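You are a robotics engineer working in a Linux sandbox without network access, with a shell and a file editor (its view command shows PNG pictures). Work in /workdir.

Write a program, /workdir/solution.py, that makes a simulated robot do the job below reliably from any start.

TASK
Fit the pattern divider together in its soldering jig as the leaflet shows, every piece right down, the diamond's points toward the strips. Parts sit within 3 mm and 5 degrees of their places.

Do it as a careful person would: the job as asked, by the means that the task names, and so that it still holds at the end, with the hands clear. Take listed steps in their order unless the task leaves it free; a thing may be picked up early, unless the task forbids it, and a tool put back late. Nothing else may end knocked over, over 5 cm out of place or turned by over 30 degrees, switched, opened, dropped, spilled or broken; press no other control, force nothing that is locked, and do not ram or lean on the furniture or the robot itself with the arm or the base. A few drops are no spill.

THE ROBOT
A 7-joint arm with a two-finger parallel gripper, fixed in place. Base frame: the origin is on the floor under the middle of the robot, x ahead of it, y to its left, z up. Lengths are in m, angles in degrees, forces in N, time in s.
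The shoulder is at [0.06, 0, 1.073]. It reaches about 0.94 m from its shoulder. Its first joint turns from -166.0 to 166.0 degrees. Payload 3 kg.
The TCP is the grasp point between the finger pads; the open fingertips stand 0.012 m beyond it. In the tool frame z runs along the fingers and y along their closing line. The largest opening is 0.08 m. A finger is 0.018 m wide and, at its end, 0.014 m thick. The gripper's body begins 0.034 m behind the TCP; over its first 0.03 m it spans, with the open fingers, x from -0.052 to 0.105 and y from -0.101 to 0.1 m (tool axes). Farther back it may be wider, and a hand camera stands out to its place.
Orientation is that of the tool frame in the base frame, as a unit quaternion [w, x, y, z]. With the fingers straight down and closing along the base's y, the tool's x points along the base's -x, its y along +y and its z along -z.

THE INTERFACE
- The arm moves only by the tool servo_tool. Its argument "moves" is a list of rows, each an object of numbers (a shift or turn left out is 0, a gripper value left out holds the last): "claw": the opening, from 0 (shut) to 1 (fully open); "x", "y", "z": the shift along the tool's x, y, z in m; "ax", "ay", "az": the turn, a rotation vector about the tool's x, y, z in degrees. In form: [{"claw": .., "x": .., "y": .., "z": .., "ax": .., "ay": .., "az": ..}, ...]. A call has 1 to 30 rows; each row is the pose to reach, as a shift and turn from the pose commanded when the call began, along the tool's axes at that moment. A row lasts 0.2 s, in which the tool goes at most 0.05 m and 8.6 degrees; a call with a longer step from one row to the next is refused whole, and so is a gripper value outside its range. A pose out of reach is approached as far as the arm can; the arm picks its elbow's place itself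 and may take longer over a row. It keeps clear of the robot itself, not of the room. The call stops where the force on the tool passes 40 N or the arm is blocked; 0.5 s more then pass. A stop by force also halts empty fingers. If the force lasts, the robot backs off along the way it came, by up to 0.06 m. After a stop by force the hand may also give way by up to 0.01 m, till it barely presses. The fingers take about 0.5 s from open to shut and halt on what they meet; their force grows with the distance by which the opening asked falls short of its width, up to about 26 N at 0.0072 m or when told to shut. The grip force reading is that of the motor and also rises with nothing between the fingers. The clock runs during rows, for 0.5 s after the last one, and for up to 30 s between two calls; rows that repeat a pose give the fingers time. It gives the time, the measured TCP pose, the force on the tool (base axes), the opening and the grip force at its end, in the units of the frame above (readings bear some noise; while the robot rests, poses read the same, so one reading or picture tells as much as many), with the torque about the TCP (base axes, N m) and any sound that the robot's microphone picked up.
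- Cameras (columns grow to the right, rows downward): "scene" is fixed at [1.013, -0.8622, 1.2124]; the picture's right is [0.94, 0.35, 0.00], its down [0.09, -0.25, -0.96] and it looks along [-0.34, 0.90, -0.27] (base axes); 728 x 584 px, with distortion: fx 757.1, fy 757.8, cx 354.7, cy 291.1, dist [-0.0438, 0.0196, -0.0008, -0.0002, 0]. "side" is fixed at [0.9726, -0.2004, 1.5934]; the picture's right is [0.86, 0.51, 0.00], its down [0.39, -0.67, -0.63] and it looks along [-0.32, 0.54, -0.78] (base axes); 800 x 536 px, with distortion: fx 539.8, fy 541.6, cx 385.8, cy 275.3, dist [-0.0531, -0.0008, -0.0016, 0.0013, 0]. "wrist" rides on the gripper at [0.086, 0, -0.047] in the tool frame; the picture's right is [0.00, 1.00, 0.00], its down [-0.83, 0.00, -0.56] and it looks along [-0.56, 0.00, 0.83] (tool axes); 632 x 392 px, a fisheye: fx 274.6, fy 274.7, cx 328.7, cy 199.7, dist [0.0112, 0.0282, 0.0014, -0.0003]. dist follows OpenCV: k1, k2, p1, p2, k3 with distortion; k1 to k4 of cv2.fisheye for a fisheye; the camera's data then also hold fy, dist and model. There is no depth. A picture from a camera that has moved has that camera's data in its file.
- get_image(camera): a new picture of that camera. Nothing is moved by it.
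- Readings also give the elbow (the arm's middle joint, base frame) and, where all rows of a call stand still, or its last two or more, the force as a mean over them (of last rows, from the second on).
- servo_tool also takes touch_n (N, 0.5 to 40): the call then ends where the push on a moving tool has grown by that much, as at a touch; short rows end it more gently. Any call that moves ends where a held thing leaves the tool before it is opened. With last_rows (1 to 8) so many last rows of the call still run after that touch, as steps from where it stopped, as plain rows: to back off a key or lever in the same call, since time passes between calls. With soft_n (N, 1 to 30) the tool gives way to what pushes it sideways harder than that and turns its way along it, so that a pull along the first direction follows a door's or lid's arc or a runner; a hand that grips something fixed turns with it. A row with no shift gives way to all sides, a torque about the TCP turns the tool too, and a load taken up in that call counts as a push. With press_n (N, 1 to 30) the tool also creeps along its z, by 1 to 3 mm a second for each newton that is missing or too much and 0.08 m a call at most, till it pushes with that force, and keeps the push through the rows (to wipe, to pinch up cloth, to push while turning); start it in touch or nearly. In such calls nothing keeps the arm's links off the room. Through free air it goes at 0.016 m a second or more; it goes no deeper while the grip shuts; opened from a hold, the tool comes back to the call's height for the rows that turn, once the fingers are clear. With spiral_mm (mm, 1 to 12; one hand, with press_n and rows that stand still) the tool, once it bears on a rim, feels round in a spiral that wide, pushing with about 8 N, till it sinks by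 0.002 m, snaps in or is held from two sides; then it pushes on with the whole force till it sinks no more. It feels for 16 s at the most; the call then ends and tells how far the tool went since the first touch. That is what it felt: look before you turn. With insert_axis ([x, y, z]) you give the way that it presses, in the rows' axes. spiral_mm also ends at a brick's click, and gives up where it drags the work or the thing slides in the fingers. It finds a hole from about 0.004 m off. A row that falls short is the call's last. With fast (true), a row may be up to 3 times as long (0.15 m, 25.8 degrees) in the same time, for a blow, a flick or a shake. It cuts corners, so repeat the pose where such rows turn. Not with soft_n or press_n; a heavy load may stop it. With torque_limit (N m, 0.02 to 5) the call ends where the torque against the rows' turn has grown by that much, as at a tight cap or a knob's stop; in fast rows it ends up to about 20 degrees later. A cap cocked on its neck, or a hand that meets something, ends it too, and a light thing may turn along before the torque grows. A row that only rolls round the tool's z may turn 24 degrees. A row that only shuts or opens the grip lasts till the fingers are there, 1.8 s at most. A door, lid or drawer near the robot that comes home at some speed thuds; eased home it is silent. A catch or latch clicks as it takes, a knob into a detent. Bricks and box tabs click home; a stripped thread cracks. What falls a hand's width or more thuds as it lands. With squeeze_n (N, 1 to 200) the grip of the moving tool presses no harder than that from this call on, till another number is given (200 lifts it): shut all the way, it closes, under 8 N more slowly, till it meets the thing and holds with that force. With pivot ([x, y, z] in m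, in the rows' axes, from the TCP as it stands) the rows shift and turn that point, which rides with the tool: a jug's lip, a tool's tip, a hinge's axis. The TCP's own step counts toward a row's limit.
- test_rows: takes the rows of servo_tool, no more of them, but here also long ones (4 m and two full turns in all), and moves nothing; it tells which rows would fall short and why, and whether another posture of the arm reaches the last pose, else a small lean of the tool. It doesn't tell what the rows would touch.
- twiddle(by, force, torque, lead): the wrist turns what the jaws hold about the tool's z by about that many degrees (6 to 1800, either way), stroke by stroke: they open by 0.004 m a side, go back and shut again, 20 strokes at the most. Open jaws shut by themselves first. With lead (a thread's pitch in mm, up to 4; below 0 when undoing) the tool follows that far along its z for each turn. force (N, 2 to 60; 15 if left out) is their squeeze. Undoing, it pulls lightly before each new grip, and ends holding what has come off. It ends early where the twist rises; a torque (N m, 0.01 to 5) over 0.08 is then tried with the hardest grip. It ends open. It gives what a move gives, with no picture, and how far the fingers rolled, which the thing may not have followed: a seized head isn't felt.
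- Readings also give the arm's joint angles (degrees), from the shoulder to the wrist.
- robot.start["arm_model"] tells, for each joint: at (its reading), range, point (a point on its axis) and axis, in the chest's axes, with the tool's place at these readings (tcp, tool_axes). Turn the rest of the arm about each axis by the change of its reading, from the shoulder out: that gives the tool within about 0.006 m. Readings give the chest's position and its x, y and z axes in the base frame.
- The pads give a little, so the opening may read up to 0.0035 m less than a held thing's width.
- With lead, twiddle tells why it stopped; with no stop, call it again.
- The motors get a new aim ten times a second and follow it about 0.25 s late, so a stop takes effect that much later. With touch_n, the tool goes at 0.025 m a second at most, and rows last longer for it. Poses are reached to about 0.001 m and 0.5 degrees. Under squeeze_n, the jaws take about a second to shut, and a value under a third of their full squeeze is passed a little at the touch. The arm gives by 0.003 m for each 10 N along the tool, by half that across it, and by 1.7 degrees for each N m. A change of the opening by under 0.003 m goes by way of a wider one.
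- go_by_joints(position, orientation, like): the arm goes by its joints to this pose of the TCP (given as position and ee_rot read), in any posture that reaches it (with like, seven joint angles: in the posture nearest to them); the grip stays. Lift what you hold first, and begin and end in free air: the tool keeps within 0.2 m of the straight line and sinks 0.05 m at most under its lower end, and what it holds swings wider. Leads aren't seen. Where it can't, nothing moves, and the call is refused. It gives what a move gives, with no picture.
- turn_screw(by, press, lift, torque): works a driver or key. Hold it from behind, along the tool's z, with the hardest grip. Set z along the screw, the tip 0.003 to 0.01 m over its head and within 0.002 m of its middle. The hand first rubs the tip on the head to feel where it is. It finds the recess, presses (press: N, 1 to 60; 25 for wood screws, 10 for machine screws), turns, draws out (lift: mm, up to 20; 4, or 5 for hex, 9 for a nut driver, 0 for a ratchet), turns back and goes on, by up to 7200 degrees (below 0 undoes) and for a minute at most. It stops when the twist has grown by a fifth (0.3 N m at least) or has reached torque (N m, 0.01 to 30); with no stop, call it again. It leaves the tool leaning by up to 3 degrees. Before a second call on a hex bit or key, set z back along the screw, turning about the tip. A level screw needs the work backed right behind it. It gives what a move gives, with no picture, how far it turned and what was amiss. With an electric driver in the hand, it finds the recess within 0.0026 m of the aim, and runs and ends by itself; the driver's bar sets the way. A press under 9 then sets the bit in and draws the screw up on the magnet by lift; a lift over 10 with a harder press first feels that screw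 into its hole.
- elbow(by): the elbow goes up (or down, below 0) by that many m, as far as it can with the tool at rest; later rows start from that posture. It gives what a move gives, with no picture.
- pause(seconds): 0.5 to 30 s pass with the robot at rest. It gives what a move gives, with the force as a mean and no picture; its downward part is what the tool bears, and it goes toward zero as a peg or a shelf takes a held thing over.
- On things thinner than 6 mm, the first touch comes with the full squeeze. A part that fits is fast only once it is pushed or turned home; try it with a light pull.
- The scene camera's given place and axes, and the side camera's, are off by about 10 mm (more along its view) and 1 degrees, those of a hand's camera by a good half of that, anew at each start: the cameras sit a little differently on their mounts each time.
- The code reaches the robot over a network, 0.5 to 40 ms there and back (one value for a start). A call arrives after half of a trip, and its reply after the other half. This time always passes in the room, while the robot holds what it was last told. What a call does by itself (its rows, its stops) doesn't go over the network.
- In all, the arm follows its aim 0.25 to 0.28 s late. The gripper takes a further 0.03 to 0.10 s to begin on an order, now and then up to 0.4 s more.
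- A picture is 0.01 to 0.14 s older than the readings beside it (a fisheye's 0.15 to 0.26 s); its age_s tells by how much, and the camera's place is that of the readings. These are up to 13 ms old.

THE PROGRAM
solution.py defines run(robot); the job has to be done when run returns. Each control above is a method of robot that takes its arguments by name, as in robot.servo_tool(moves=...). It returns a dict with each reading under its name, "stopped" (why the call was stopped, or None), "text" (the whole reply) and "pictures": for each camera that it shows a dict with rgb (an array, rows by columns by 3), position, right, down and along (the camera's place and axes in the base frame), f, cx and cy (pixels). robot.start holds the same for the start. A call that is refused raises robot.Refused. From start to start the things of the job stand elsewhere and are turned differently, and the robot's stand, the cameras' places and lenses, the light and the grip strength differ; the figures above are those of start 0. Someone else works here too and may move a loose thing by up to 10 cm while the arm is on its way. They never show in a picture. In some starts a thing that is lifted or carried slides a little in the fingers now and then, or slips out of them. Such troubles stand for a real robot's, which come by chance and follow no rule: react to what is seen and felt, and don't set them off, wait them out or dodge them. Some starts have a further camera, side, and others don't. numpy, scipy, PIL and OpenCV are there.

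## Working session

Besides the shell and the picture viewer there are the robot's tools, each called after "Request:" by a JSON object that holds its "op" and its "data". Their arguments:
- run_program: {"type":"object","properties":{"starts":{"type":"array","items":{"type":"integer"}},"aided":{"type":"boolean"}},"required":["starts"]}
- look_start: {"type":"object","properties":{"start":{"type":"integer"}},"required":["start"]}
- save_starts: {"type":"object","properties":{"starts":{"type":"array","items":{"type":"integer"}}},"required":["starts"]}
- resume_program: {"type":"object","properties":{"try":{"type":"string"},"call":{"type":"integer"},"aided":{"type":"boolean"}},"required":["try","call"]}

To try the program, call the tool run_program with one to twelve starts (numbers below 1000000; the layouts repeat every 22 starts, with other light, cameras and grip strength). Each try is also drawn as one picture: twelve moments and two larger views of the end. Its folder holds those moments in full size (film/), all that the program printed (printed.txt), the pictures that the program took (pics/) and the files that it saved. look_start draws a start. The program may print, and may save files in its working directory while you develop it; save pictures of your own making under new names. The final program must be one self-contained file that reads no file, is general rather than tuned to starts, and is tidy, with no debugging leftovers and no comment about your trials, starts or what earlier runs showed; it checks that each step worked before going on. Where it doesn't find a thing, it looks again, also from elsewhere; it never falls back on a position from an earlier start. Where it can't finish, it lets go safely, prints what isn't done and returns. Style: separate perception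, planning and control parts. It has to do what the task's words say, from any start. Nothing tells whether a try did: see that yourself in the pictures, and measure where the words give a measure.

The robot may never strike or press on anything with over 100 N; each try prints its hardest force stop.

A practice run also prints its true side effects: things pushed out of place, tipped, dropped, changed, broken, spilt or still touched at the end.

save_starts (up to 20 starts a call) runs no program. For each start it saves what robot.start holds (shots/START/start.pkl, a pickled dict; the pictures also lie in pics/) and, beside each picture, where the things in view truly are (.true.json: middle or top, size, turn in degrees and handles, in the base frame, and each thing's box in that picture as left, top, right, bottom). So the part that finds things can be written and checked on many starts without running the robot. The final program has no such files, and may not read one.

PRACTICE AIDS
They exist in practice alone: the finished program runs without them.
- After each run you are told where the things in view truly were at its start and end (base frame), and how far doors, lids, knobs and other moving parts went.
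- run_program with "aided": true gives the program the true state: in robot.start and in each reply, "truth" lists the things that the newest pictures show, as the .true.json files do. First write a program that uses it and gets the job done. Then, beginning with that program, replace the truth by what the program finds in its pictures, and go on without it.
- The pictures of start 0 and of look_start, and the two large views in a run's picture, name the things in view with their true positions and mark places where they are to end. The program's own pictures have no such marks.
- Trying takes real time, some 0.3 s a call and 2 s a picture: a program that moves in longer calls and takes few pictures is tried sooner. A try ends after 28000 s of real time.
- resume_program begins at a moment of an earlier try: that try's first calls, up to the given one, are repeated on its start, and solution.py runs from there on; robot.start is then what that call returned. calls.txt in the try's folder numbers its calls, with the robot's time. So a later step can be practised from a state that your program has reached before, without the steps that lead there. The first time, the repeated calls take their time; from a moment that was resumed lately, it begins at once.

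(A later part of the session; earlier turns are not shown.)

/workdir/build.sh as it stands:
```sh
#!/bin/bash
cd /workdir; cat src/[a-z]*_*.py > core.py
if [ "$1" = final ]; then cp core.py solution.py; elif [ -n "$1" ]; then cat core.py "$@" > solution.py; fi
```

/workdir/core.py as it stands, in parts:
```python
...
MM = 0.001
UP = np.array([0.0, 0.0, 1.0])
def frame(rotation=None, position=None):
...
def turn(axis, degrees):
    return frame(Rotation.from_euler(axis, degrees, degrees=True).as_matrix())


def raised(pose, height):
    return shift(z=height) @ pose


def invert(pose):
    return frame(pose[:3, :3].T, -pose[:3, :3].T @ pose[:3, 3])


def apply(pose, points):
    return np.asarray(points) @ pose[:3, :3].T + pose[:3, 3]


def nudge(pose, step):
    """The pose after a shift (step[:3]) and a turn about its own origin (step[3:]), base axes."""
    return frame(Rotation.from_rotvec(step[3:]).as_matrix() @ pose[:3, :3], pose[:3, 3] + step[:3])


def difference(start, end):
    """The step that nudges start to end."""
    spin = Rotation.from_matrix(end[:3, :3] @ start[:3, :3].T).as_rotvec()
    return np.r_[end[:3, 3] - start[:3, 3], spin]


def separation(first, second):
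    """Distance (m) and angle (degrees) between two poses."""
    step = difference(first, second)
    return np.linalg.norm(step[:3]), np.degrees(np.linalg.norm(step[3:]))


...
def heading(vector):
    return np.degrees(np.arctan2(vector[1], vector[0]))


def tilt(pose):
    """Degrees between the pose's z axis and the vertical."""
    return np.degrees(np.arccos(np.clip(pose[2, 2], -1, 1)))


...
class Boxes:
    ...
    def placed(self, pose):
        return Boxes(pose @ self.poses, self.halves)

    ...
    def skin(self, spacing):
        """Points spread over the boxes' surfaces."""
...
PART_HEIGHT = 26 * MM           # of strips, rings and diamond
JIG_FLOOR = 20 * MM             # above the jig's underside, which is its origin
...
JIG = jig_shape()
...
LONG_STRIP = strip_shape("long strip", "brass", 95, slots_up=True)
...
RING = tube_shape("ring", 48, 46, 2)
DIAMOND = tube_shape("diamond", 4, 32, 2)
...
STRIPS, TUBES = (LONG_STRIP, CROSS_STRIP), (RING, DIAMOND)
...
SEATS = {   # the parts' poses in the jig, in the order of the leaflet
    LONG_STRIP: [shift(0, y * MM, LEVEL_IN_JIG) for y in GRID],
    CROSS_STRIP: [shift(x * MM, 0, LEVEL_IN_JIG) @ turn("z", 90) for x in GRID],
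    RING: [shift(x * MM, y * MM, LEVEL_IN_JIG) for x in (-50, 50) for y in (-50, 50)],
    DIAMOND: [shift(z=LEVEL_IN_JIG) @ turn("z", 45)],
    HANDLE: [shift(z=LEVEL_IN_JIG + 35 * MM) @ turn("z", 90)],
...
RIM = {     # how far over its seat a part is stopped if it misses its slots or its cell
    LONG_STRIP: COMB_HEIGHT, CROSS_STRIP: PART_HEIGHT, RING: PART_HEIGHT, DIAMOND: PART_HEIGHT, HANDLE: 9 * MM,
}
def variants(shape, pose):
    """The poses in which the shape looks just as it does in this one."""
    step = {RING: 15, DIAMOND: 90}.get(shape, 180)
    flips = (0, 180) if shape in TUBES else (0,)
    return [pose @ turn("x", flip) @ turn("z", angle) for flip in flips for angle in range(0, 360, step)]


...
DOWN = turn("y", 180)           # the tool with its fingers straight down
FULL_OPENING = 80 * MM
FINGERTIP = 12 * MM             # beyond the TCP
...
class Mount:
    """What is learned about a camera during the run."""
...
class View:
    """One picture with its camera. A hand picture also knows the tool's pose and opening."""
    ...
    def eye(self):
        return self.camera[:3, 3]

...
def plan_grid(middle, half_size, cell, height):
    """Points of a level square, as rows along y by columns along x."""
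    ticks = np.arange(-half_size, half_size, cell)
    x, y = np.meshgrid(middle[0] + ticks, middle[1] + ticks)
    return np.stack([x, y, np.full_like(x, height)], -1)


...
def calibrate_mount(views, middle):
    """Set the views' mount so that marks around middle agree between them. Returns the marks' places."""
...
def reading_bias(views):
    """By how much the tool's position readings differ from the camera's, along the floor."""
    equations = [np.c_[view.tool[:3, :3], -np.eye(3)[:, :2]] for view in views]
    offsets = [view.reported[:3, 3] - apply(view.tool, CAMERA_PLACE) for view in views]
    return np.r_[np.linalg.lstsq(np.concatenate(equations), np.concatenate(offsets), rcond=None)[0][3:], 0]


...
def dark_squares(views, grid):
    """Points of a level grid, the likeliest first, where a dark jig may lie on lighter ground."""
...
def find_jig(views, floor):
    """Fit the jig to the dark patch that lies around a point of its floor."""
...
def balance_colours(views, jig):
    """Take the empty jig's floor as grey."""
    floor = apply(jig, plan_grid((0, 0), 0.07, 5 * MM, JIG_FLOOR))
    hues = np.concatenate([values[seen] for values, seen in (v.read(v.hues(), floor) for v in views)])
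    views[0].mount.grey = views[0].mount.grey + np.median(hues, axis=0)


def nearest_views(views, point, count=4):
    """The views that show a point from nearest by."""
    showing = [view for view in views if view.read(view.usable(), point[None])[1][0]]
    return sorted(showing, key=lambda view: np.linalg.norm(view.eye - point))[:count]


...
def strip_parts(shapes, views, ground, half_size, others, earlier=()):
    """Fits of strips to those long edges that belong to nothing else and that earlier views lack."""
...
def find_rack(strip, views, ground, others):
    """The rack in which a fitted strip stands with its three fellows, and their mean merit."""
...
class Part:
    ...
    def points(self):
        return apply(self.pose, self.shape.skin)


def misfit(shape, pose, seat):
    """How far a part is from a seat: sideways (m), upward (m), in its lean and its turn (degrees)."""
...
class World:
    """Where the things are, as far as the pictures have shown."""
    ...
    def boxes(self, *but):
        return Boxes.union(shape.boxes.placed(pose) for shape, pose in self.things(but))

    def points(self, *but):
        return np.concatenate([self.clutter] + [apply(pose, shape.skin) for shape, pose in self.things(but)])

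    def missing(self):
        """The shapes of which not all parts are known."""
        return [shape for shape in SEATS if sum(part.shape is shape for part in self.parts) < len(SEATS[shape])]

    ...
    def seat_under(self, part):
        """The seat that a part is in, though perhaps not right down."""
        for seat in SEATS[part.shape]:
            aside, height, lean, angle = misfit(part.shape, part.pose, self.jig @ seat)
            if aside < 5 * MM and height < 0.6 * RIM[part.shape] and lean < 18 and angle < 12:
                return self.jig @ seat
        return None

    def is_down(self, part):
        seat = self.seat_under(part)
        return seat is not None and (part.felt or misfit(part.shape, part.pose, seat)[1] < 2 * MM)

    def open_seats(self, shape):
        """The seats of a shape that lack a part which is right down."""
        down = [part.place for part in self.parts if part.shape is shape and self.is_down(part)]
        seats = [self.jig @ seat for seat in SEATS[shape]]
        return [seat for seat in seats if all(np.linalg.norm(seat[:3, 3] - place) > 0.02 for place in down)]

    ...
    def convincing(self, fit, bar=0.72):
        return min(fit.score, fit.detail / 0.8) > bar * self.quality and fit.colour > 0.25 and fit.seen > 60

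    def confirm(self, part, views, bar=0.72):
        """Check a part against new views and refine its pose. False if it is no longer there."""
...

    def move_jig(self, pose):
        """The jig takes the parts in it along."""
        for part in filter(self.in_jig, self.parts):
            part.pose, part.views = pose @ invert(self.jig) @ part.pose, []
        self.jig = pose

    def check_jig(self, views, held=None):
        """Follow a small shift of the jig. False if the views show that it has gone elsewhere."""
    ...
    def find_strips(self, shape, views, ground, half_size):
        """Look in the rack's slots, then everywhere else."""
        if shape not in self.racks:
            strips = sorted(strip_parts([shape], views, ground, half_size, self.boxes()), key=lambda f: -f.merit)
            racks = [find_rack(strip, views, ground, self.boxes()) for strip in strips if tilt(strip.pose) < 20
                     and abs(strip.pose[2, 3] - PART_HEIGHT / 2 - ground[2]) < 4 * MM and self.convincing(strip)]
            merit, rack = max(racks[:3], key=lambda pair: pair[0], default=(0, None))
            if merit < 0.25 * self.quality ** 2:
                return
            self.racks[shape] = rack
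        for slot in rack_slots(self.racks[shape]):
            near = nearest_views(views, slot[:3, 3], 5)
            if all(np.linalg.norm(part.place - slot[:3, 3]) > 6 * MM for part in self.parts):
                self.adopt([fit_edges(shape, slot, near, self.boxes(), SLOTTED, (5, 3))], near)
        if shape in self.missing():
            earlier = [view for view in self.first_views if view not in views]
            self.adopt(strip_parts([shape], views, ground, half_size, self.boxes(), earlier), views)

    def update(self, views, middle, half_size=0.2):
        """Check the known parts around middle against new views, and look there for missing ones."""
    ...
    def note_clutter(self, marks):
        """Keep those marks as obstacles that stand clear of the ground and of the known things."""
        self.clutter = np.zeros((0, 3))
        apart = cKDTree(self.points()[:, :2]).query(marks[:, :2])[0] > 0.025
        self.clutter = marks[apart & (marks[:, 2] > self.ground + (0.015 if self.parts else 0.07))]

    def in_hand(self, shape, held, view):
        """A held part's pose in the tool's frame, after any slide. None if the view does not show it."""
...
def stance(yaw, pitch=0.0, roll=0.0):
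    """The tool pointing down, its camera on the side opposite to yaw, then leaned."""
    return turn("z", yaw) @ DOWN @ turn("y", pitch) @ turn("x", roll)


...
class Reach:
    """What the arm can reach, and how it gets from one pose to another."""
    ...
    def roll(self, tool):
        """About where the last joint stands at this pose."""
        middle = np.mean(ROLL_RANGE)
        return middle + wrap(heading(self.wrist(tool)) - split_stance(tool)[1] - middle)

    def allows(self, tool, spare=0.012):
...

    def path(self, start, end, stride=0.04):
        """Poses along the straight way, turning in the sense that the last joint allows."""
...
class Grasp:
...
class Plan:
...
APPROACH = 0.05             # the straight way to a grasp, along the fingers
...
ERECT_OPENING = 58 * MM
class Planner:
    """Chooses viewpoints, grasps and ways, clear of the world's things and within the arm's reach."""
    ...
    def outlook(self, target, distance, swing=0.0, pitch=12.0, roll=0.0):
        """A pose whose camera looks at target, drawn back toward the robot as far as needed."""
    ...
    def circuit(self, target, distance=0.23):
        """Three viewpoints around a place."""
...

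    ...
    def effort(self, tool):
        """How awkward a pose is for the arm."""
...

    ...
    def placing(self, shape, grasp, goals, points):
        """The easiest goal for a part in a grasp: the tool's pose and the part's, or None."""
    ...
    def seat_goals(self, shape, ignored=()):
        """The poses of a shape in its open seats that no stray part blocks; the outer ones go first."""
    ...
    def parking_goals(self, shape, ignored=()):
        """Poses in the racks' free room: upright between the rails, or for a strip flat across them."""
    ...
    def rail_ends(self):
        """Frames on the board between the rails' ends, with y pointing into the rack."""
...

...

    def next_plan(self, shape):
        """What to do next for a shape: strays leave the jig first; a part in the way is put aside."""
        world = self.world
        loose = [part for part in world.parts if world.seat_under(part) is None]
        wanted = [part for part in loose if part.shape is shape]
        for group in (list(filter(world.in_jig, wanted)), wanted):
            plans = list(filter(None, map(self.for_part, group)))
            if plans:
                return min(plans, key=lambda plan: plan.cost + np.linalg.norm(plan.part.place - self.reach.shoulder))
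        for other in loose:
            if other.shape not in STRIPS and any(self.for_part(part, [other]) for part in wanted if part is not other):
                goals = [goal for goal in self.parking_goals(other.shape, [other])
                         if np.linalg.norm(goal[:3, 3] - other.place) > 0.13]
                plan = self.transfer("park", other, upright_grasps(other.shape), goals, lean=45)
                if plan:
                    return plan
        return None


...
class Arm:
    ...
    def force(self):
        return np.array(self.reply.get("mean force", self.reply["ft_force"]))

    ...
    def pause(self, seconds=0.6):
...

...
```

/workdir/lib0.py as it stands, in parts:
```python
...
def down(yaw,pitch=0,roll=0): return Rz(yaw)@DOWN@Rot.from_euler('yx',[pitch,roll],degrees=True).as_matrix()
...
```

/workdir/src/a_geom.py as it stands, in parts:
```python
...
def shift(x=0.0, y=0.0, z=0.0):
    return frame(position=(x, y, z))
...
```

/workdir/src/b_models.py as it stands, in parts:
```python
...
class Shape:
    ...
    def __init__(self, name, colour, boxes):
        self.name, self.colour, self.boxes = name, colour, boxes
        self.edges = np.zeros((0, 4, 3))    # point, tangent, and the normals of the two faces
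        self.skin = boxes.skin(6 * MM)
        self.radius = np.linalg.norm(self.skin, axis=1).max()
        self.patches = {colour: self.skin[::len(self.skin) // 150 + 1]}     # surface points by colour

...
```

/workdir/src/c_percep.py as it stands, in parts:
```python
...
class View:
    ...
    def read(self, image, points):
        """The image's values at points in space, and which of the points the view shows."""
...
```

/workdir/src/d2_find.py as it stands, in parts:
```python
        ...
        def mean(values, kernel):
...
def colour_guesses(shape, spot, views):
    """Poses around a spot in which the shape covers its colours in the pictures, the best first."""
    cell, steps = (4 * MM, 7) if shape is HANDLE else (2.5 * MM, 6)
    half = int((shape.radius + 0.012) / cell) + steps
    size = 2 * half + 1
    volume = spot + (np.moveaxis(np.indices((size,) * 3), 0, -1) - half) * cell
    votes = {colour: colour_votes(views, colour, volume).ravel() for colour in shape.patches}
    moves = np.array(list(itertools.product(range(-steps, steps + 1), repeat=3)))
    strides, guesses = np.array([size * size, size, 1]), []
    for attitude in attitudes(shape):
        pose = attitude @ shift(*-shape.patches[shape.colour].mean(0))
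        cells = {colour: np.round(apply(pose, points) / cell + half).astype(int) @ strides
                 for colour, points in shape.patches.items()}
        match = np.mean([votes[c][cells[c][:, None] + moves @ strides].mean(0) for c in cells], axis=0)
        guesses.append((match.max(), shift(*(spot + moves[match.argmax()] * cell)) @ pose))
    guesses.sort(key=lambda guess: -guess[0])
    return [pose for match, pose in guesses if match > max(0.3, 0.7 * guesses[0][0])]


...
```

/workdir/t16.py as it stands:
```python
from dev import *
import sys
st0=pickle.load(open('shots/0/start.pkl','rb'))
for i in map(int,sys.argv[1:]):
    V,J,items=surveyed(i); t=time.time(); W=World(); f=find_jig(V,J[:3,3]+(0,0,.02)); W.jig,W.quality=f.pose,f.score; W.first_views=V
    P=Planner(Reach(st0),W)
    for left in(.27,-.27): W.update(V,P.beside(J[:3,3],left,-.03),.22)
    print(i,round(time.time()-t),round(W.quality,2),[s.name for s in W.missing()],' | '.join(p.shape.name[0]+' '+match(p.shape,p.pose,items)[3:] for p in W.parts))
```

```bash
cd /workdir && python - <<'E'
s=open('src/d2_find.py').read()
s=s.replace('''    half = int((shape.radius + 0.012) / cell) + steps
''','''    anchor = shape.patches[shape.colour].mean(0)
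    half = int(np.linalg.norm(shape.skin - anchor, axis=1).max() / cell) + steps + 1
''').replace("pose = attitude @ shift(*-shape.patches[shape.colour].mean(0))","pose = attitude @ shift(*-anchor)")
open('src/d2_find.py','w').write(s)
s=open('src/b_models.py').read()
s=s.replace("        self.radius = np.linalg.norm(self.skin, axis=1).max()\n","")
open('src/b_models.py','w').write(s)
E
./build.sh; (python t16.py 0 1 2 3 4 > o1.txt 2>&1 &  python t16.py 5 6 7 8 9 10 > o2.txt 2>&1; wait); cat o1.txt o2.txt | sed 's/ r0//g; s/ a0//g'
```

```text
0 49 0.73 [] r d0.2 | r d0.4 | r d0.6 | l d0.2 | l d0.7 | l d0.4 | l d0.3 | h d1.4 a1 r2 | d d1.2 a1 r1 | r d1.2 | c d0.5 r1 | c d0.8 r3 | c d0.6 | c d0.8 r1
1 51 0.73 [] r d0.8 a1 | r d1.1 | r d0.7 a1 | l d1.3 | l d1.3 | l d1.3 | l d1.1 | h d0.8 | r d0.8 a1 | d d1.0 a1 r1 | c d1.2 r2 | c d1.2 | c d1.3 | c d1.2
2 48 0.78 [] r d0.5 a1 | r d0.8 | r d0.7 a1 | l d0.8 r1 | l d0.7 | l d0.6 | l d0.9 | h d1.0 a1 | r d0.5 | d d0.3 a11 r2 | c d0.8 | c d0.6 | c d0.7 | c d0.8 r1
3 52 0.65 [] r d0.6 a1 | r d0.7 a1 | r d0.6 a1 | l d0.5 r2 | l d0.5 | l d0.5 | l d0.4 r1 | h d0.9 a1 r1 | d d0.9 a1 r1 | r d0.7 a1 | c d0.6 r3 | c d0.9 r1 | c d0.4 r1 | c d0.4
4 51 0.78 [] r d1.1 a1 | r d0.4 | r d1.7 | l d0.9 r1 | l d0.5 r1 | l d0.4 r1 | l d0.5 r2 | h d0.5 r2 | d d0.8 | r d0.5 | c d0.4 r1 | c d0.7 | c d0.7 | c d0.5
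5 56 0.73 [] r d1.6 a9 | r d0.3 | r d1.0 a1 | l d1.0 r1 | l d0.9 r1 | l d0.8 r1 | l d0.9 r2 | h d3.5 a1 r1 | d d1.3 a1 r1 | r d1.4 | c d1.1 r4 | c d1.0 r1 | c d0.9 | c d0.8
6 52 0.66 [] r d0.7 a1 | r d1.0 a1 | r d1.2 a2 | l d0.2 r1 | l d0.7 | l d0.8 r1 | l d0.2 r2 | h d1.5 | d d1.0 a2 r1 | r d0.8 a1 | c d1.8 r4 | c d0.3 | c d0.5 r1 | c d0.8 r1
7 41 0.76 [] r d1.2 | r d0.8 a2 | r d0.7 | l d0.8 r1 | l d0.9 r1 | l d1.1 r1 | l d0.8 r1 | h d0.8 a1 r2 | d d0.3 | r d0.7 a1 | c d1.0 | c d0.6 | c d0.5 r1 | c d1.0 r2
8 44 0.78 [] r d0.7 | r d1.2 a1 | r d1.3 | l d1.5 r1 | l d1.4 r1 | l d1.3 | l d1.6 | h d1.8 a1 r3 | d d1.8 | r d2.0 a1 | c d1.4 | c d1.6 r1 | c d1.4 | c d1.5 r1
9 49 0.8 [] r d0.9 | r d1.7 a1 | r d1.9 a12 | l d0.9 | l d0.7 r1 | l d0.7 r1 | l d1.0 r1 | h d1.1 r1 | d d1.0 | r d1.4 | c d0.7 | c d1.1 | c d1.0 | c d0.8
10 47 0.74 [] r d0.5 | r d1.3 a10 | r d1.0 a1 | l d0.7 | l d0.9 | l d0.9 r1 | l d0.7 | h d1.5 a1 r2 | r d1.0 a1 | d d0.9 a1 r1 | c d0.7 | c d0.6 r1 | c d0.8 | c d0.8 r1
```

```bash
cd /workdir
python - <<'E'
s=open('src/d3_world.py').read()
old=s[s.index("            strips = sorted(strip_parts([shape]"):s.index("            if merit < 0.25")]
s=s.replace(old,'''            strips = [fit for fit in strip_parts([shape], views, ground, half_size, self.boxes())
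                      if self.convincing(fit) and tilt(fit.pose) < 20
                      and abs(fit.pose[2, 3] - PART_HEIGHT / 2 - self.ground) < 4 * MM]
            strips = sorted(strips, key=lambda fit: -fit.merit)[:2]
            merit, rack = max((find_rack(strip, views, ground, self.boxes()) for strip in strips),
                              key=lambda pair: pair[0], default=(0, None))
''')
open('src/d3_world.py','w').write(s)
E
cat > src/f_control.py <<'E'


# =============================================================================================
# Control
# =============================================================================================

class Mishap(Exception):
    """A step did not go as it should; the things around a place need a new look."""

    def __init__(self, what, place):
        super().__init__(what)
        self.place = np.array(place)


class Arm:
    """Moves the tool to poses in the base frame, and takes its pictures."""

    def __init__(self, robot):
        self.robot = robot
        self.reach = Reach(robot.start)
        self.mount = Mount()
        self.bias = np.zeros(3)         # of the position readings, against the camera's poses
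        self.reply = robot.start

    @property
    def pose(self):
        w, x, y, z = self.reply["ee_rot"]
        return frame(Rotation.from_quat([x, y, z, w]).as_matrix(), self.reply["position"] - self.bias)

    @property
    def place(self):
        return self.pose[:3, 3]

    @property
    def opening(self):
        return self.reply["grip_width"]

    def rows(self, poses, opening=None):
        rows = []
        for local in invert(self.pose) @ np.array(poses):
            spin = Rotation.from_matrix(local[:3, :3]).as_rotvec(degrees=True)
            rows.append(dict(zip(("x", "y", "z", "ax", "ay", "az"), map(float, (*local[:3, 3], *spin)))))
            if opening is not None:
                rows[-1]["claw"] = float(np.clip(opening / FULL_OPENING, 0, 1))
        return rows

    def move(self, *goals, stride=0.04, opening=None, rest=0, **options):
        """Go straight from goal to goal and rest some rows at the last. Returns why it stopped, or None."""
        poses = [self.pose]
        for goal in goals:
            poses += self.reach.path(poses[-1], goal, stride)
        del poses[0]
        while poses:
            batch, poses = poses[:20], poses[20:]
            batch += [] if poses else batch[-1:] * rest
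            self.reply = self.robot.servo_tool(moves=self.rows(batch, opening), **options)
            if self.reply["stopped"]:
                break
        return self.reply["stopped"]

    def feel(self, goal, force, stride=2 * MM):
        """Go slowly toward a goal until the push has grown by a force."""
        return self.move(goal, stride=stride, touch_n=force)

    def settle(self, goal, tolerance=0.5 * MM, tries=2):
        """Take out what is left of the way to a near goal."""
        for _ in range(tries):
            distance, angle = separation(self.pose, goal)
            if distance < tolerance and angle < 0.4:
                break
            self.move(goal, stride=4 * MM, rest=1, touch_n=8)

    def grip(self, opening, **options):
        self.reply = self.robot.servo_tool(moves=[{"claw": float(opening / FULL_OPENING)}] * 3, **options)

    def look(self):
        self.reply = self.robot.pause(seconds=0.6)
        picture = self.robot.get_image(camera="wrist")["pictures"]["wrist"]
        return View(picture, self.mount, self.pose, self.opening)


@dataclass
class Load:
    """What the fingers hold."""
    shape: Shape
    held: np.ndarray        # its pose in the tool's frame
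    origin: np.ndarray      # where it was taken

    def tool(self, pose):
        """Where the tool is when the load has a pose."""
        return pose @ invert(self.held)


PROBES = [(0, 0), (0, 0)] + [(radius * np.cos(angle), radius * np.sin(angle))
                             for radius, count in ((0.9 * MM, 6), (1.7 * MM, 10), (2.6 * MM, 12))
                             for angle in 2 * np.pi * (np.arange(count) + 0.25) / count]


class Hands:
    """The skills of the job. Each checks its outcome and raises a Mishap if that is amiss."""

    def __init__(self, arm, world, planner):
        self.arm, self.world, self.planner = arm, world, planner
        self.load = None

    def check_load(self):
        if self.load and self.arm.opening < (0.7 * MM if self.load.shape in STRIPS else 1.2 * MM):
            load, self.load = self.load, None
            raise Mishap(f"the {load.shape.name} is not in the fingers", self.arm.place)

    def go(self, *goals, **options):
        """A move through free air."""
        stopped = self.arm.move(*goals, **options)
        if stopped and self.load:
            self.arm.grip(0)
        self.check_load()
        if stopped:
            raise Mishap(f"the arm was stopped: {stopped}", self.arm.place)

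    def travel(self, goal, opening=None, descend=True):
        """Up, over the things and down to the goal, or only to a safe height above it."""
        load = self.load and self.load.shape.boxes.placed(self.load.held)
        way = self.planner.way(self.arm.pose, goal, max(opening or 0, self.arm.opening), load)
        if way[0][2, 3] > self.arm.place[2] + 4 * MM:
            self.go(way[0], stride=0.012 if load else 0.03)
        self.go(*way[1:], opening=opening, rest=1)
        if descend and way[-1][2, 3] > goal[2, 3] + MM:
            self.go(goal, stride=0.02)

    def look_from(self, tools):
        views = []
        for tool in tools:
            self.travel(tool, None if self.load else FULL_OPENING)
            views.append(self.arm.look())
        return views

    def approach(self, plan):
        """Look at the part from just before its grasp. False if it proves to lie a little otherwise."""
        part, before = plan.part, plan.pick @ shift(z=-APPROACH)
        self.travel(before, plan.grasp.opening)
        if not self.world.confirm(part, [self.arm.look()]):
            part.views = []
            self.world.parts.remove(part)
            raise Mishap(f"the {part.shape.name} is no longer where it was", part.place)
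        distance, angle = separation(before, plan.pick @ shift(z=-APPROACH))
        return distance < 6 * MM and angle < 10

    def take(self, plan):
        arm, part, grasp = self.arm, plan.part, plan.grasp
        pick = plan.pick
        self.go(pick @ shift(z=-0.024), stride=0.015, rest=1)
        arm.feel(pick @ shift(z=-6 * MM), 5, stride=4 * MM)
        flat = part.shape in STRIPS and grasp.width > 5 * MM
        arm.feel(pick @ shift(z=2 * MM if flat else 0), 3 if flat else 5)
        if separation(arm.pose, pick)[0] > 4 * MM:
            part.misses += 1
            self.withdraw()
            raise Mishap(f"the fingers met something before they were around the {part.shape.name}", part.place)
        step = difference(np.eye(4), invert(arm.pose) @ pick) * (1, 0, 1, 0, 1, 0)
        arm.grip(0, **({"press_n": 2} if flat and arm.reply["stopped"] else {}))
        self.world.parts.remove(part)
        self.load = Load(part.shape, nudge(np.eye(4), step) @ invert(grasp.hold), part.place)
        self.check_load()
        if abs(arm.opening - grasp.width) > 4 * MM and not (flat and plan.purpose == "park"):
            self.let_go()
            raise Mishap(f"the fingers closed on something other than the {part.shape.name} as it lay", part.place)

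    def withdraw(self):
        self.arm.move(self.arm.pose @ shift(z=-0.035), stride=0.012)

    def let_go(self, gap=8 * MM):
        self.arm.grip(min(self.arm.opening + gap, FULL_OPENING))
        self.load = None
        self.withdraw()

    def aim(self, goal):
        """Over the seat, see how the part sits in the fingers and where the jig is. Returns the goal."""
        world, load = self.world, self.load
        seat, view = invert(world.jig) @ goal, self.arm.look()
        self.check_load()
        held = world.in_hand(load.shape, load.held, view)
        if held is not None:
            step = difference(load.held, held) * (1, 0, 1, 0, 1, 0)
            if abs(step[2]) < (4 * MM if load.shape in STRIPS else 2 * MM) and abs(step[4]) < 0.04:
                step *= (0.5, 0, 0, 0, 0, 0)
            load.held = nudge(load.held, step)
        if not world.check_jig([view], load.shape.boxes.placed(view.tool @ load.held)):
            raise Mishap("the jig is no longer where it was", world.jig[:3, 3])
        return world.jig @ seat

    def feel_underside(self, goal):
        """Set a held strip down beside its slots, to learn how far it hangs below the fingers."""
        arm, load, rim = self.arm, self.load, RIM[self.load.shape]
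        inward = np.sign(apply(invert(goal), self.world.jig[:3, 3])[1])
        beside = load.tool(goal @ shift(8 * MM, 8 * MM * inward, rim))
        height = max(arm.place[2] - beside[2, 3], 0) + 0.016
        self.go(raised(arm.pose, height + beside[2, 3] - arm.place[2]), raised(beside, height), stride=0.01)
        if arm.feel(raised(beside, -8 * MM), 4):
            load.held = nudge(load.held, np.r_[arm.pose[:3, :3].T @ UP * (beside[2, 3] - arm.place[2]), 0, 0, 0])

    def insert(self, goal, drop):
        """Lower the load into its seat, feeling for the way in. False if it stays on the rim."""
        arm, load = self.arm, self.load
        strip, rim = load.shape in STRIPS, RIM[load.shape]
        for attempt, offset in enumerate(PROBES[:12 if strip else None]):
            tool = load.tool(goal @ shift(*offset))
            if attempt:
                self.go(raised(arm.pose, max(tool[2, 3] + rim + 2.5 * MM - arm.place[2], 2 * MM)), stride=5 * MM)
            if not arm.feel(raised(tool, rim + 2.5 * MM), 4, stride=5 * MM):
                arm.settle(raised(tool, rim + 2 * MM))
                arm.feel(raised(tool, drop or -3 * MM), 4)
            if strip and 2 * MM < arm.place[2] - tool[2, 3]:
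                arm.feel(raised(tool, -3 * MM), 10, stride=1.5 * MM)
            self.check_load()
            if arm.place[2] - tool[2, 3] < (3 * MM if strip else rim - 5 * MM):
                return True
            if strip and attempt in (0, 6):
                self.feel_underside(goal)
        return False

    def seat(self, plan):
        shape = self.load.shape
        self.travel(raised(self.load.tool(plan.goal), RIM[shape] + 0.02), descend=False)
        goal = self.aim(plan.goal)
        if not self.insert(goal, plan.grasp.drop):
            raise Mishap(f"the {shape.name} does not go into its seat", goal[:3, 3])
        self.let_go()
        self.world.parts.append(Part(shape, goal, []))

    def set_down(self, goal, gap=0.014):
        """Lower the load till it touches, about at the goal, and let it go."""
        tool = self.load.tool(goal)
        self.travel(raised(tool, 0.018))
        self.arm.feel(raised(tool, -8 * MM), 3)
        self.check_load()
        self.arm.grip(min(self.arm.opening + gap, FULL_OPENING))
        self.load = None

    def park(self, goal):
        strip = self.load.shape in STRIPS
        if strip and self.arm.opening < 5 * MM:
            upright = self.load.tool(goal)
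            goal = raised(upright @ turn("x", 15), 0.02) @ self.load.held
        self.set_down(goal, 0.05 if strip else 0.014)
        self.arm.move(raised(self.arm.pose, 0.04), stride=0.012)

    def erect(self, plan):
        """Lean a flat strip on the rails' ends and close the fingers on it, which stands it up."""
        arm, shape = self.arm, self.load.shape
        end = min(self.planner.rail_ends(), key=lambda pose: np.linalg.norm((pose - plan.goal)[:3, 3]))
        self.set_down(plan.goal, 0.02)
        yaw = 0 if arm.pose[:3, 0] @ end[:3, 0] < 0 else 180
        tool = end @ shift(0, MM, FINGERTIP) @ stance(yaw)
        self.go(raised(arm.pose, 8 * MM), raised(tool, 0.016), stride=0.01, opening=ERECT_OPENING)
        arm.feel(raised(tool, -3 * MM), 3)
        if arm.place[2] > tool[2, 3] + 3 * MM:
            self.withdraw()
            raise Mishap(f"the {shape.name} does not lean on the rails", end[:3, 3])
        tool[2, 3] = arm.place[2] + 0.7 * MM
        arm.move(tool, rest=1)
        arm.grip(9 * MM, squeeze_n=4)
        arm.move(shift(*-2.2 * MM * end[:3, 1]) @ tool, stride=MM, opening=0, rest=2, squeeze_n=200)
        if not 0.7 * MM < arm.opening < 4 * MM:
            self.let_go(0.03)
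            raise Mishap(f"the {shape.name} did not stand up", end[:3, 3])
        standing = end @ shift(0, -MM, PART_HEIGHT / 2) @ turn("z", yaw)
        arm.grip(6 * MM)
        arm.move(raised(arm.pose, 0.013), stride=4 * MM)
        arm.grip(0)
        step = difference(np.eye(4), invert(arm.pose) @ standing @ DOWN) * (1, 0, 1, 0, 1, 0)
        self.load = Load(shape, nudge(np.eye(4), step) @ DOWN, end[:3, 3])
        self.check_load()

    def press_home(self, part, seat):
        """Push a part that stands a little high in its seat right down."""
        arm, shape = self.arm, part.shape
        top, opening = shape.skin[:, 2].max(), {RING: 0.03, DIAMOND: 0.012}.get(shape, 0.0)
        heights = []
        for along in (-0.05, 0.05) if shape in STRIPS else (0.0,):
            tools = [pose @ shift(z=top + FINGERTIP) @ DOWN for pose in variants(shape, seat @ shift(along))]
            tool = min((tool for tool in tools if tool[2, 2] < 0), key=self.planner.effort)
            self.travel(raised(tool, 0.025), opening)
            arm.feel(raised(tool, -6 * MM), 12)
            heights.append(arm.place[2] - tool[2, 3])
            self.withdraw()
        if max(heights) > 2 * MM:
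            part.misses += 1
            raise Mishap(f"the {shape.name} does not go right down", part.place)
        part.pose, part.views, part.felt = seat, [], True
E
cat > src/g_job.py <<'E'


# =============================================================================================
# The job
# =============================================================================================

BENCH_HEIGHT = 0.75         # a usual one, only for the first look
MAX_MISHAPS = 16


class Stuck(Exception):
    """The job cannot go on."""


class Job:
    def __init__(self, robot):
        self.robot, self.arm, self.world = robot, Arm(robot), World()
        self.planner = Planner(self.arm.reach, self.world)
        self.hands = Hands(self.arm, self.world, self.planner)

    def likely_places(self):
        """Where the first pictures suggest the jig, then places all along the arm's front."""
        shoulder = self.arm.reach.shoulder
        views = [View(picture, tool=self.arm.pose if name == "wrist" else None, opening=self.arm.opening)
                 for name, picture in self.robot.start["pictures"].items()]
        places = dark_squares(views, plan_grid(shoulder, 1.05, 8 * MM, BENCH_HEIGHT + JIG_FLOOR))
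        places = [place for place in places if 0.3 < np.linalg.norm((place - shoulder)[:2]) < 0.9][:2]
        ahead = np.array([0.6, 0, BENCH_HEIGHT + JIG_FLOOR - shoulder[2]])
        return places + [shoulder + turn("z", bearing)[:3, :3] @ ahead for bearing in (0, 35, -35, 70, -70)]

    def locate_jig(self):
        """Look from high up until the jig is found. Returns those views and the marks in them."""
        planner = self.planner
        for place in self.likely_places():
            views = self.hands.look_from([planner.outlook(planner.beside(place, 0, -0.04), 0.36, 0, 18)])
            for square in dark_squares(views, plan_grid(place, 0.45, 8 * MM, place[2]))[:1]:
                views += self.hands.look_from(
                    planner.outlook(planner.beside(square, side * 0.22, -0.08), 0.32, side * 20, 20)
                    for side in (1, -1))
                marks = calibrate_mount(views, square)
                floor = marks[np.linalg.norm((marks - square)[:, :2], axis=1) < 0.08, 2]
                middle = np.r_[square[:2], np.median(floor) if len(floor) > 5 else square[2]]
                middle = next(iter(dark_squares(views, plan_grid(middle, 0.3, 6 * MM, middle[2]))), middle)
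                fit = find_jig(views, middle)
                if fit.score > 0.4:
                    self.world.jig = fit.pose
                    return views, marks
        raise Stuck("the jig was not found")

    def survey(self):
        """Find the jig, calibrate the hand camera on it, and find the parts on both sides of it."""
        world, planner, hands = self.world, self.planner, self.hands
        views, marks = self.locate_jig()
        world.note_clutter(marks)
        middle = apply(world.jig, JIG_FLOOR * UP)
        sides = [planner.beside(middle, side * 0.27, -0.03) for side in (-1, 1)]
        views += hands.look_from(planner.outlook(sides[0], 0.24, swing) for swing in (-65, 55))
        views += hands.look_from(planner.outlook(middle, 0.2, *attitude) for attitude in (
            (170, -5, 0), (90, 0, -25), (0, -12, 0), (0, 38, 0), (-80, 0, 25)))
        views += hands.look_from(planner.outlook(sides[1], 0.24, swing) for swing in (-55, 65))
        marks = calibrate_mount(views, middle)
        self.arm.bias = reading_bias(views)
        for view in views:
            view.tool = shift(*-self.arm.bias) @ view.tool
        fit = find_jig(nearest_views(views, middle, 7), middle)
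        world.jig, world.quality, world.first_views = fit.pose, fit.score, views
        balance_colours(views, world.jig)
        for place in sides:
            world.update(views, place, 0.22)
        self.search()
        world.note_clutter(marks)

    def review(self, place):
        """Look at a place from three sides, and bring what is known of it up to date."""
        world = self.world
        views = self.hands.look_from(self.planner.circuit(np.r_[place[:2], world.ground + 0.015]))
        if np.linalg.norm((place - world.jig[:3, 3])[:2]) < 0.15 and not world.check_jig(views):
            fit = find_jig(views, apply(world.jig, JIG_FLOOR * UP))
            if fit.score > 0.7 * world.quality:
                world.move_jig(min(variants(JIG, fit.pose), key=lambda pose: separation(pose, world.jig)[1]))
        world.update(views, place)

    def search(self, *places):
        """Look for missing parts: at the given places first, then all over the bench within reach."""
        middle = self.world.jig[:3, 3]
        around = [self.planner.beside(middle, left, out) for out in (0, -0.16) for left in (0, -0.25, 0.25, -0.42, 0.42)]
        for place in [*places, *around]:
            if self.world.missing():
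                self.review(place)

    def advance(self, shape):
        """One step toward having all parts of a shape in their seats."""
        world, hands = self.world, self.hands
        for part in world.parts:
            seat = world.seat_under(part)
            if part.shape is shape and seat is not None and not world.is_down(part):
                return hands.press_home(part, seat)
        for _ in range(3):
            plan = self.planner.next_plan(shape)
            if plan is None:
                raise Mishap(f"no {shape.name} was found that the hand can take", world.jig[:3, 3])
            if hands.approach(plan):
                break
        hands.take(plan)
        if plan.purpose == "park":
            hands.park(plan.goal)
            self.search(plan.goal[:3, 3])
            return
        if plan.purpose == "erect":
            hands.erect(plan)
            plan = self.planner.onward(hands.load.shape, hands.load.held)
            if plan is None:
                raise Mishap(f"the {shape.name} cannot reach a seat as it is held", self.arm.place)
        hands.seat(plan)

    def free_hand(self):
        """Put down what the fingers still hold. Returns where."""
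        load = self.hands.load
        goal = self.planner.refuge(load.shape, load.held, self.arm.pose, load.origin)
        self.hands.park(goal)
        return goal[:3, 3]

    def recover(self, mishap, origin):
        places = [self.free_hand()] if self.hands.load else []
        self.review(mishap.place)
        self.search(*places, *origin)

    def assemble(self):
        """Work through the leaflet's steps, and look over the jig after each."""
        world, mishaps, mishap, stage = self.world, 0, None, LONG_STRIP
        while True:
            origin = []
            try:
                if mishap:
                    self.recover(*mishap)
                    mishap = None
                shape = next((shape for shape in SEATS if world.open_seats(shape)), None)
                if shape is not stage:
                    self.review(world.jig[:3, 3])
                    self.search()
                    stage = next((shape for shape in SEATS if world.open_seats(shape)), None)
                elif shape is None:
                    return
                else:
                    self.advance(shape)
            except Mishap as trouble:
                print(f"Mishap: {trouble}.")
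                mishap, mishaps = (trouble, [self.hands.origin]), mishaps + 1
                if mishaps > MAX_MISHAPS:
                    raise Stuck("too many steps went wrong") from trouble

    def finish(self):
        """Leave with empty, open fingers well above the work."""
        try:
            if self.hands.load:
                self.free_hand()
        except Mishap:
            if self.hands.load:
                self.arm.feel(raised(self.arm.pose, -0.12), 3, stride=5 * MM)
                self.hands.let_go()
        if self.world.jig is not None:
            self.arm.move(raised(self.arm.pose, max(self.world.ground + 0.2 - self.arm.place[2], 0)))
            self.arm.grip(FULL_OPENING)


def run(robot):
    job = Job(robot)
    try:
        job.survey()
        job.assemble()
        print("The divider is fitted together.")
    except (Stuck, Mishap, robot.Refused) as reason:
        print(f"Stopped: {reason}.")
        for shape, seats in SEATS.items():
            count = len(seats if job.world.jig is None else job.world.open_seats(shape))
            if count:
                print(f"Not fitted: {count} of {len(seats)} {shape.name} pieces.")
    job.finish()
E
python - <<'E'
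s=open('src/e_plan.py').read()
s+='''
    def onward(self, shape, held):
        """A plan that seats a strip which is already in the fingers, or None."""
        grasp = Grasp(invert(held), 2 * MM, 0.0, 0.0, drop=2 * MM)
        put = self.placing(shape, grasp, self.seat_goals(shape), self.world.points())
        return put and Plan("seat", None, Grasp(grasp.hold, 2 * MM, 0.0, 0.0), np.eye(4), put[1], 0.0)

    def refuge(self, shape, held, tool, origin):
        """A pose in which to put down a held part: in a rack's free room, or else where it came from."""
        places = [goal[:3, 3] for goal in self.parking_goals(shape)]
        poses = []
        for place in places or [origin]:
            for yaw in range(0, 360, 15):
                pose = frame((turn("z", yaw) @ tool @ held)[:3, :3], place)
                if shape not in STRIPS or any(abs(pose[:3, 0] @ rack[:3, 0]) > 0.99 for rack in self.world.racks.values()):
                    poses.append(pose)
        return min(poses, key=lambda pose: self.effort(pose @ invert(held))
                   + 10 * (not self.reach.allows(raised(pose @ invert(held), 0.05))))
'''
open('src/e_plan.py','w').write(s)
s=open('src/f_control.py').read()
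s=s.replace("    origin: np.ndarray      # where it was taken\n","").replace("invert(grasp.hold), part.place)","invert(grasp.hold))").replace("@ DOWN, end[:3, 3])","@ DOWN)")
s=s.replace("        self.load = None\n\n    def check_load","        self.load = None\n        self.origin = None      # where the last part was taken\n\n    def check_load")
s=s.replace("        part, before = plan.part, plan.pick @ shift(z=-APPROACH)\n","        part, before = plan.part, plan.pick @ shift(z=-APPROACH)\n        self.origin = part.place\n")
s=s.replace("            part.views = []\n            self.world.parts.remove(part)","            self.world.parts.remove(part)")
open('src/f_control.py','w').write(s)
s=open('src/g_job.py').read()
s=s.replace("self.arm.pose, load.origin)","self.arm.pose, self.hands.origin)")
s=s.replace('''    def recover(self, mishap, origin):
        places = [self.free_hand()] if self.hands.load else []
        self.review(mishap.place)
        self.search(*places, *origin)
''','''    def recover(self, mishap):
        places = [self.free_hand()] if self.hands.load else []
        self.review(mishap.place)
        self.search(*places, *[] if self.hands.origin is None else [self.hands.origin])
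''').replace("            origin = []\n","").replace("self.recover(*mishap)","self.recover(mishap)").replace("(trouble, [self.hands.origin]), mishaps + 1","trouble, mishaps + 1")
open('src/g_job.py','w').write(s)
E
cat > xd.py <<'E'

# ---- development harness ----
import pickle,time,traceback
np.set_printoptions(suppress=True,linewidth=200,precision=1)
class Spy:
    def __init__(s,r): s.r=r; s.start=r.start; s.Refused=r.Refused; s.log=[]; s.label=''; s.f=open('log.txt','w'); s.snaps=[]
    def __getattr__(s,n):
        def call(**k):
            o=getattr(s.r,n)(**k); s.log.append((s.label,n,k,o)); return o
        return call
    def say(s,*a): print(len(s.log),*a,file=s.f,flush=True)
def instrument(spy):
    def wrapm(cls,name,after=None,label=False):
        f=getattr(cls,name)
        def g(self,*a,**k):
            old=spy.label
            if label: spy.label=name
            t=time.process_time()
            try: r=f(self,*a,**k)
            except Mishap as e:
                if not getattr(e,'told',0): spy.say('MISHAP in',name,e,e.place*1000); e.told=1
                raise
            finally: spy.label=old
            if after:
                o=after(self,r,time.process_time()-t,*a,**k)
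                if o is not None: spy.say(name,*o)
            return r
        setattr(cls,name,g)
    mm=lambda p:np.round(np.asarray(p)*1000,1)
    def pl(self,r,t,shape):
        if r is None: return ('None',shape.name)
        g=r.grasp; return (r.purpose,r.part.shape.name,mm(r.part.place),'tilt %.0f'%tilt(r.part.pose),'cost %.1f'%r.cost,'hold',mm(g.hold[:3,3]),'lean %.0f roll %.0f'%(tilt(g.hold@DOWN),g.roll),'j7 %.0f'%self.reach.roll(r.pick),'%.1fs'%t)
    wrapm(Planner,'next_plan',pl)
    cv=World.convincing
    def conv(self,fit,bar=.72):
        self.lastfit=fit; return cv(self,fit,bar)
    World.convincing=conv
    def cf(self,r,t,part,views,bar=.72):
        f=self.lastfit; seat=self.seat_under(part)
        if r and len(views)>1 and f.score>.8*self.quality and (seat is None or self.is_down(part)): return None
        return (r,part.shape.name,mm(part.place),'%.2f %.2f %.2f %.0f'%(f.score/self.quality,f.detail/self.quality,f.colour,f.seen),'' if seat is None else np.array(misfit(part.shape,part.pose,seat))*(1000,1000,1,1))
    wrapm(World,'confirm',cf)
    ad=World.adopt
    def adopt(self,fits,views):
        n=len(self.parts); ad(self,fits,views)
        if self.first_views is not views and len(self.clutter) and getattr(self,'begun',0):
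            for p in self.parts[n:]:
                f=[f for f in fits if f.pose is p.pose][0]; spy.say('adopt',p.shape.name,mm(p.place),'tilt %.0f'%tilt(p.pose),'%.2f %.2f %.2f'%(f.score/self.quality,f.detail/self.quality,f.colour))
    World.adopt=adopt
    def upd(self,r,t,views,middle,half=.2):
        spy.snaps.append((len(spy.log),self.jig,{k.name:v for k,v in self.racks.items()},[(p.shape.name,p.pose) for p in self.parts],self.clutter,self.quality,views[0].mount.error,views[0].mount.grey))
        return (mm(middle),'missing',[s.name for s in self.missing()],'%.1fs'%t)
    wrapm(World,'update',upd)
    wrapm(World,'in_hand',lambda s,r,t,sh,held,v:(None,) if r is None else (difference(held,r)*np.repeat((1000,57.3),3),))
    wrapm(World,'move_jig',lambda s,r,t,p:(mm(p[:3,3]),heading(p[:3,0])))
    def fe(self,r,t,goal,force,stride=0):
        if spy.label in('insert','press_home','erect','feel_underside','set_down') and (r or force<5) and stride!=5*MM or (r and spy.label): return (spy.label,force,'T' if r else '-',mm(self.place-goal[:3,3]),np.array(self.reply['ft_force']),np.array(self.reply['moment'])*100)
    wrapm(Arm,'feel',fe)
    for n in 'approach take aim insert feel_underside seat set_down park erect press_home look_from let_go'.split():
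        wrapm(Hands,n,(lambda s,r,t,p:('w',mm(s.arm.opening))) if n=='take' else None,True)
    def sv(self,r,t):
        w=self.world; w.begun=1; spy.bias=self.arm.bias
        return ('q %.2f'%w.quality,'jig',mm(w.jig[:3,3]),'%.1f'%heading(w.jig[:3,0]),'bias',mm(self.arm.bias),'mount',difference(np.eye(4),self.arm.mount.error)*np.repeat((1000,57.3),3),'clutter',len(w.clutter),mm(w.clutter[:,2].max(initial=0)),'%.0fs'%t)
    wrapm(Job,'survey',sv)
_run=run
def run(robot):
    spy=Spy(robot); instrument(spy)
    try: _run(spy)
    except Exception: spy.say(traceback.format_exc()); raise
    finally: pickle.dump((spy.log,spy.snaps,getattr(spy,'bias',None)),open('log.pkl','wb'))
E
./build.sh xd.py; python -c "import solution"; wc -l core.py
```

```text
1849 core.py
```

Request:
{"op": "run_program", "data": {"starts": [0,3]}}

```text
start 0: the program ran to its end; ended at 533 s after 351 calls; force stops 0; side effects: none; picture: runs/012_start0/film.png
truly, at the start (base frame, m): soldering jig middle [0.614, 0.395, 0.765], turned 136.0 degrees; long brass strip middle [0.548, 0.647, 0.762], turned -45.0 degrees; tinned cross strip middle [0.788, 0.315, 0.762], turned 45.0 degrees; copper ring middle [0.277, 0.505, 0.76], turned -54.0 degrees; long brass strip middle [0.518, 0.617, 0.762], turned -45.0 degrees; tinned cross strip middle [0.818, 0.285, 0.762], turned 45.0 degrees; copper ring middle [0.337, 0.43, 0.758], turned -25.0 degrees; long brass strip middle [0.489, 0.588, 0.762], turned -45.0 degrees; tinned cross strip middle [0.848, 0.255, 0.762], turned 45.0 degrees; copper ring middle [0.409, 0.352, 0.757], turned 54.0 degrees; long brass strip middle [0.459, 0.558, 0.762], turned -45.0 degrees; tinned cross strip middle [0.878, 0.226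, 0.762], turned 45.0 degrees; copper ring middle [0.596, 0.183, 0.76], turned -167.0 degrees; copper diamond middle [0.742, 0.141, 0.762], turned -37.0 degrees; bridge handle middle [0.85, 0.064, 0.776], turned 162.0 degrees; divider board middle [0.636, 0.382, 0.75], turned -45.0 degrees
truly, at the end (base frame, m): soldering jig middle [0.614, 0.395, 0.765], turned 136.0 degrees; long brass strip middle [0.631, 0.413, 0.782], turned -44.0 degrees; tinned cross strip middle [0.668, 0.342, 0.782], turned 46.0 degrees; copper ring middle [0.542, 0.394, 0.782], turned -50.0 degrees; long brass strip middle [0.596, 0.377, 0.782], turned -44.0 degrees; tinned cross strip middle [0.56, 0.447, 0.782], turned 46.0 degrees; copper ring middle [0.615, 0.323, 0.782], turned -17.0 degrees; long brass strip middle [0.666, 0.449, 0.782], turned -44.0 degrees; tinned cross strip middle [0.596, 0.412, 0.782], turned 46.0 degrees; copper ring middle [0.686, 0.395, 0.782], turned 69.0 degrees; long brass strip middle [0.561, 0.341, 0.782], turned -44.0 degrees; tinned cross strip middle [0.632, 0.378, 0.782], turned 46.0 degrees; copper ring middle [0.612, 0.466, 0.782], turned -167.0 degrees; copper diamond middle [0.613, 0.395, 0.782], turned 1.0 degrees; bridge handle middle [0.614, 0.394, 0.817], turned 136.0 degrees; divider board middle [0.637, 0.382, 0.75], turned -45.0 degrees
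The divider is fitted together.

start 3: the program ran to its end; ended at 712 s after 441 calls; force stops 0; side effects: none; picture: runs/012_start3/film.png
truly, at the start (base frame, m): soldering jig middle [0.608, 0.424, 0.765], turned -45.0 degrees; long brass strip middle [0.513, 0.682, 0.762], turned -45.0 degrees; tinned cross strip middle [0.753, 0.35, 0.762], turned 45.0 degrees; copper ring middle [0.32, 0.605, 0.762], turned -10.0 degrees; long brass strip middle [0.483, 0.653, 0.762], turned -45.0 degrees; tinned cross strip middle [0.783, 0.32, 0.762], turned 45.0 degrees; copper ring middle [0.378, 0.535, 0.762], turned 118.0 degrees; long brass strip middle [0.453, 0.623, 0.762], turned -45.0 degrees; tinned cross strip middle [0.812, 0.291, 0.762], turned 45.0 degrees; copper ring middle [0.403, 0.45, 0.762], turned 31.0 degrees; long brass strip middle [0.424, 0.593, 0.762], turned -45.0 degrees; tinned cross strip middle [0.842, 0.261, 0.762], turned 45.0 degrees; copper ring middle [0.626, 0.174, 0.762], turned -38.0 degrees; copper diamond middle [0.713, 0.122, 0.762], turned -14.0 degrees; bridge handle middle [0.832, 0.175, 0.78], turned -33.0 degrees; divider board middle [0.601, 0.417, 0.75], turned -45.0 degrees
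truly, at the end (base frame, m): soldering jig middle [0.608, 0.424, 0.765], turned -45.0 degrees; long brass strip middle [0.591, 0.407, 0.782], turned -45.0 degrees; tinned cross strip middle [0.556, 0.478, 0.782], turned 45.0 degrees; copper ring middle [0.538, 0.424, 0.782], turned -64.0 degrees; long brass strip middle [0.556, 0.371, 0.782], turned -45.0 degrees; tinned cross strip middle [0.662, 0.371, 0.782], turned 45.0 degrees; copper ring middle [0.609, 0.495, 0.782], turned 64.0 degrees; long brass strip middle [0.662, 0.477, 0.782], turned -45.0 degrees; tinned cross strip middle [0.591, 0.442, 0.782], turned 45.0 degrees; copper ring middle [0.678, 0.425, 0.782], turned -7.0 degrees; long brass strip middle [0.626, 0.442, 0.782], turned -45.0 degrees; tinned cross strip middle [0.626, 0.407, 0.782], turned 45.0 degrees; copper ring middle [0.608, 0.354, 0.782], turned 64.0 degrees; copper diamond middle [0.608, 0.425, 0.782], turned 90.0 degrees; bridge handle middle [0.608, 0.425, 0.817], turned -45.0 degrees; divider board middle [0.601, 0.417, 0.75], turned -45.0 degrees
Mishap: the ring is not in the fingers.
Mishap: the diamond is not in the fingers.
Mishap: no diamond was found that the hand can take.
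Mishap: the diamond is no longer where it was.
The divider is fitted together.
```

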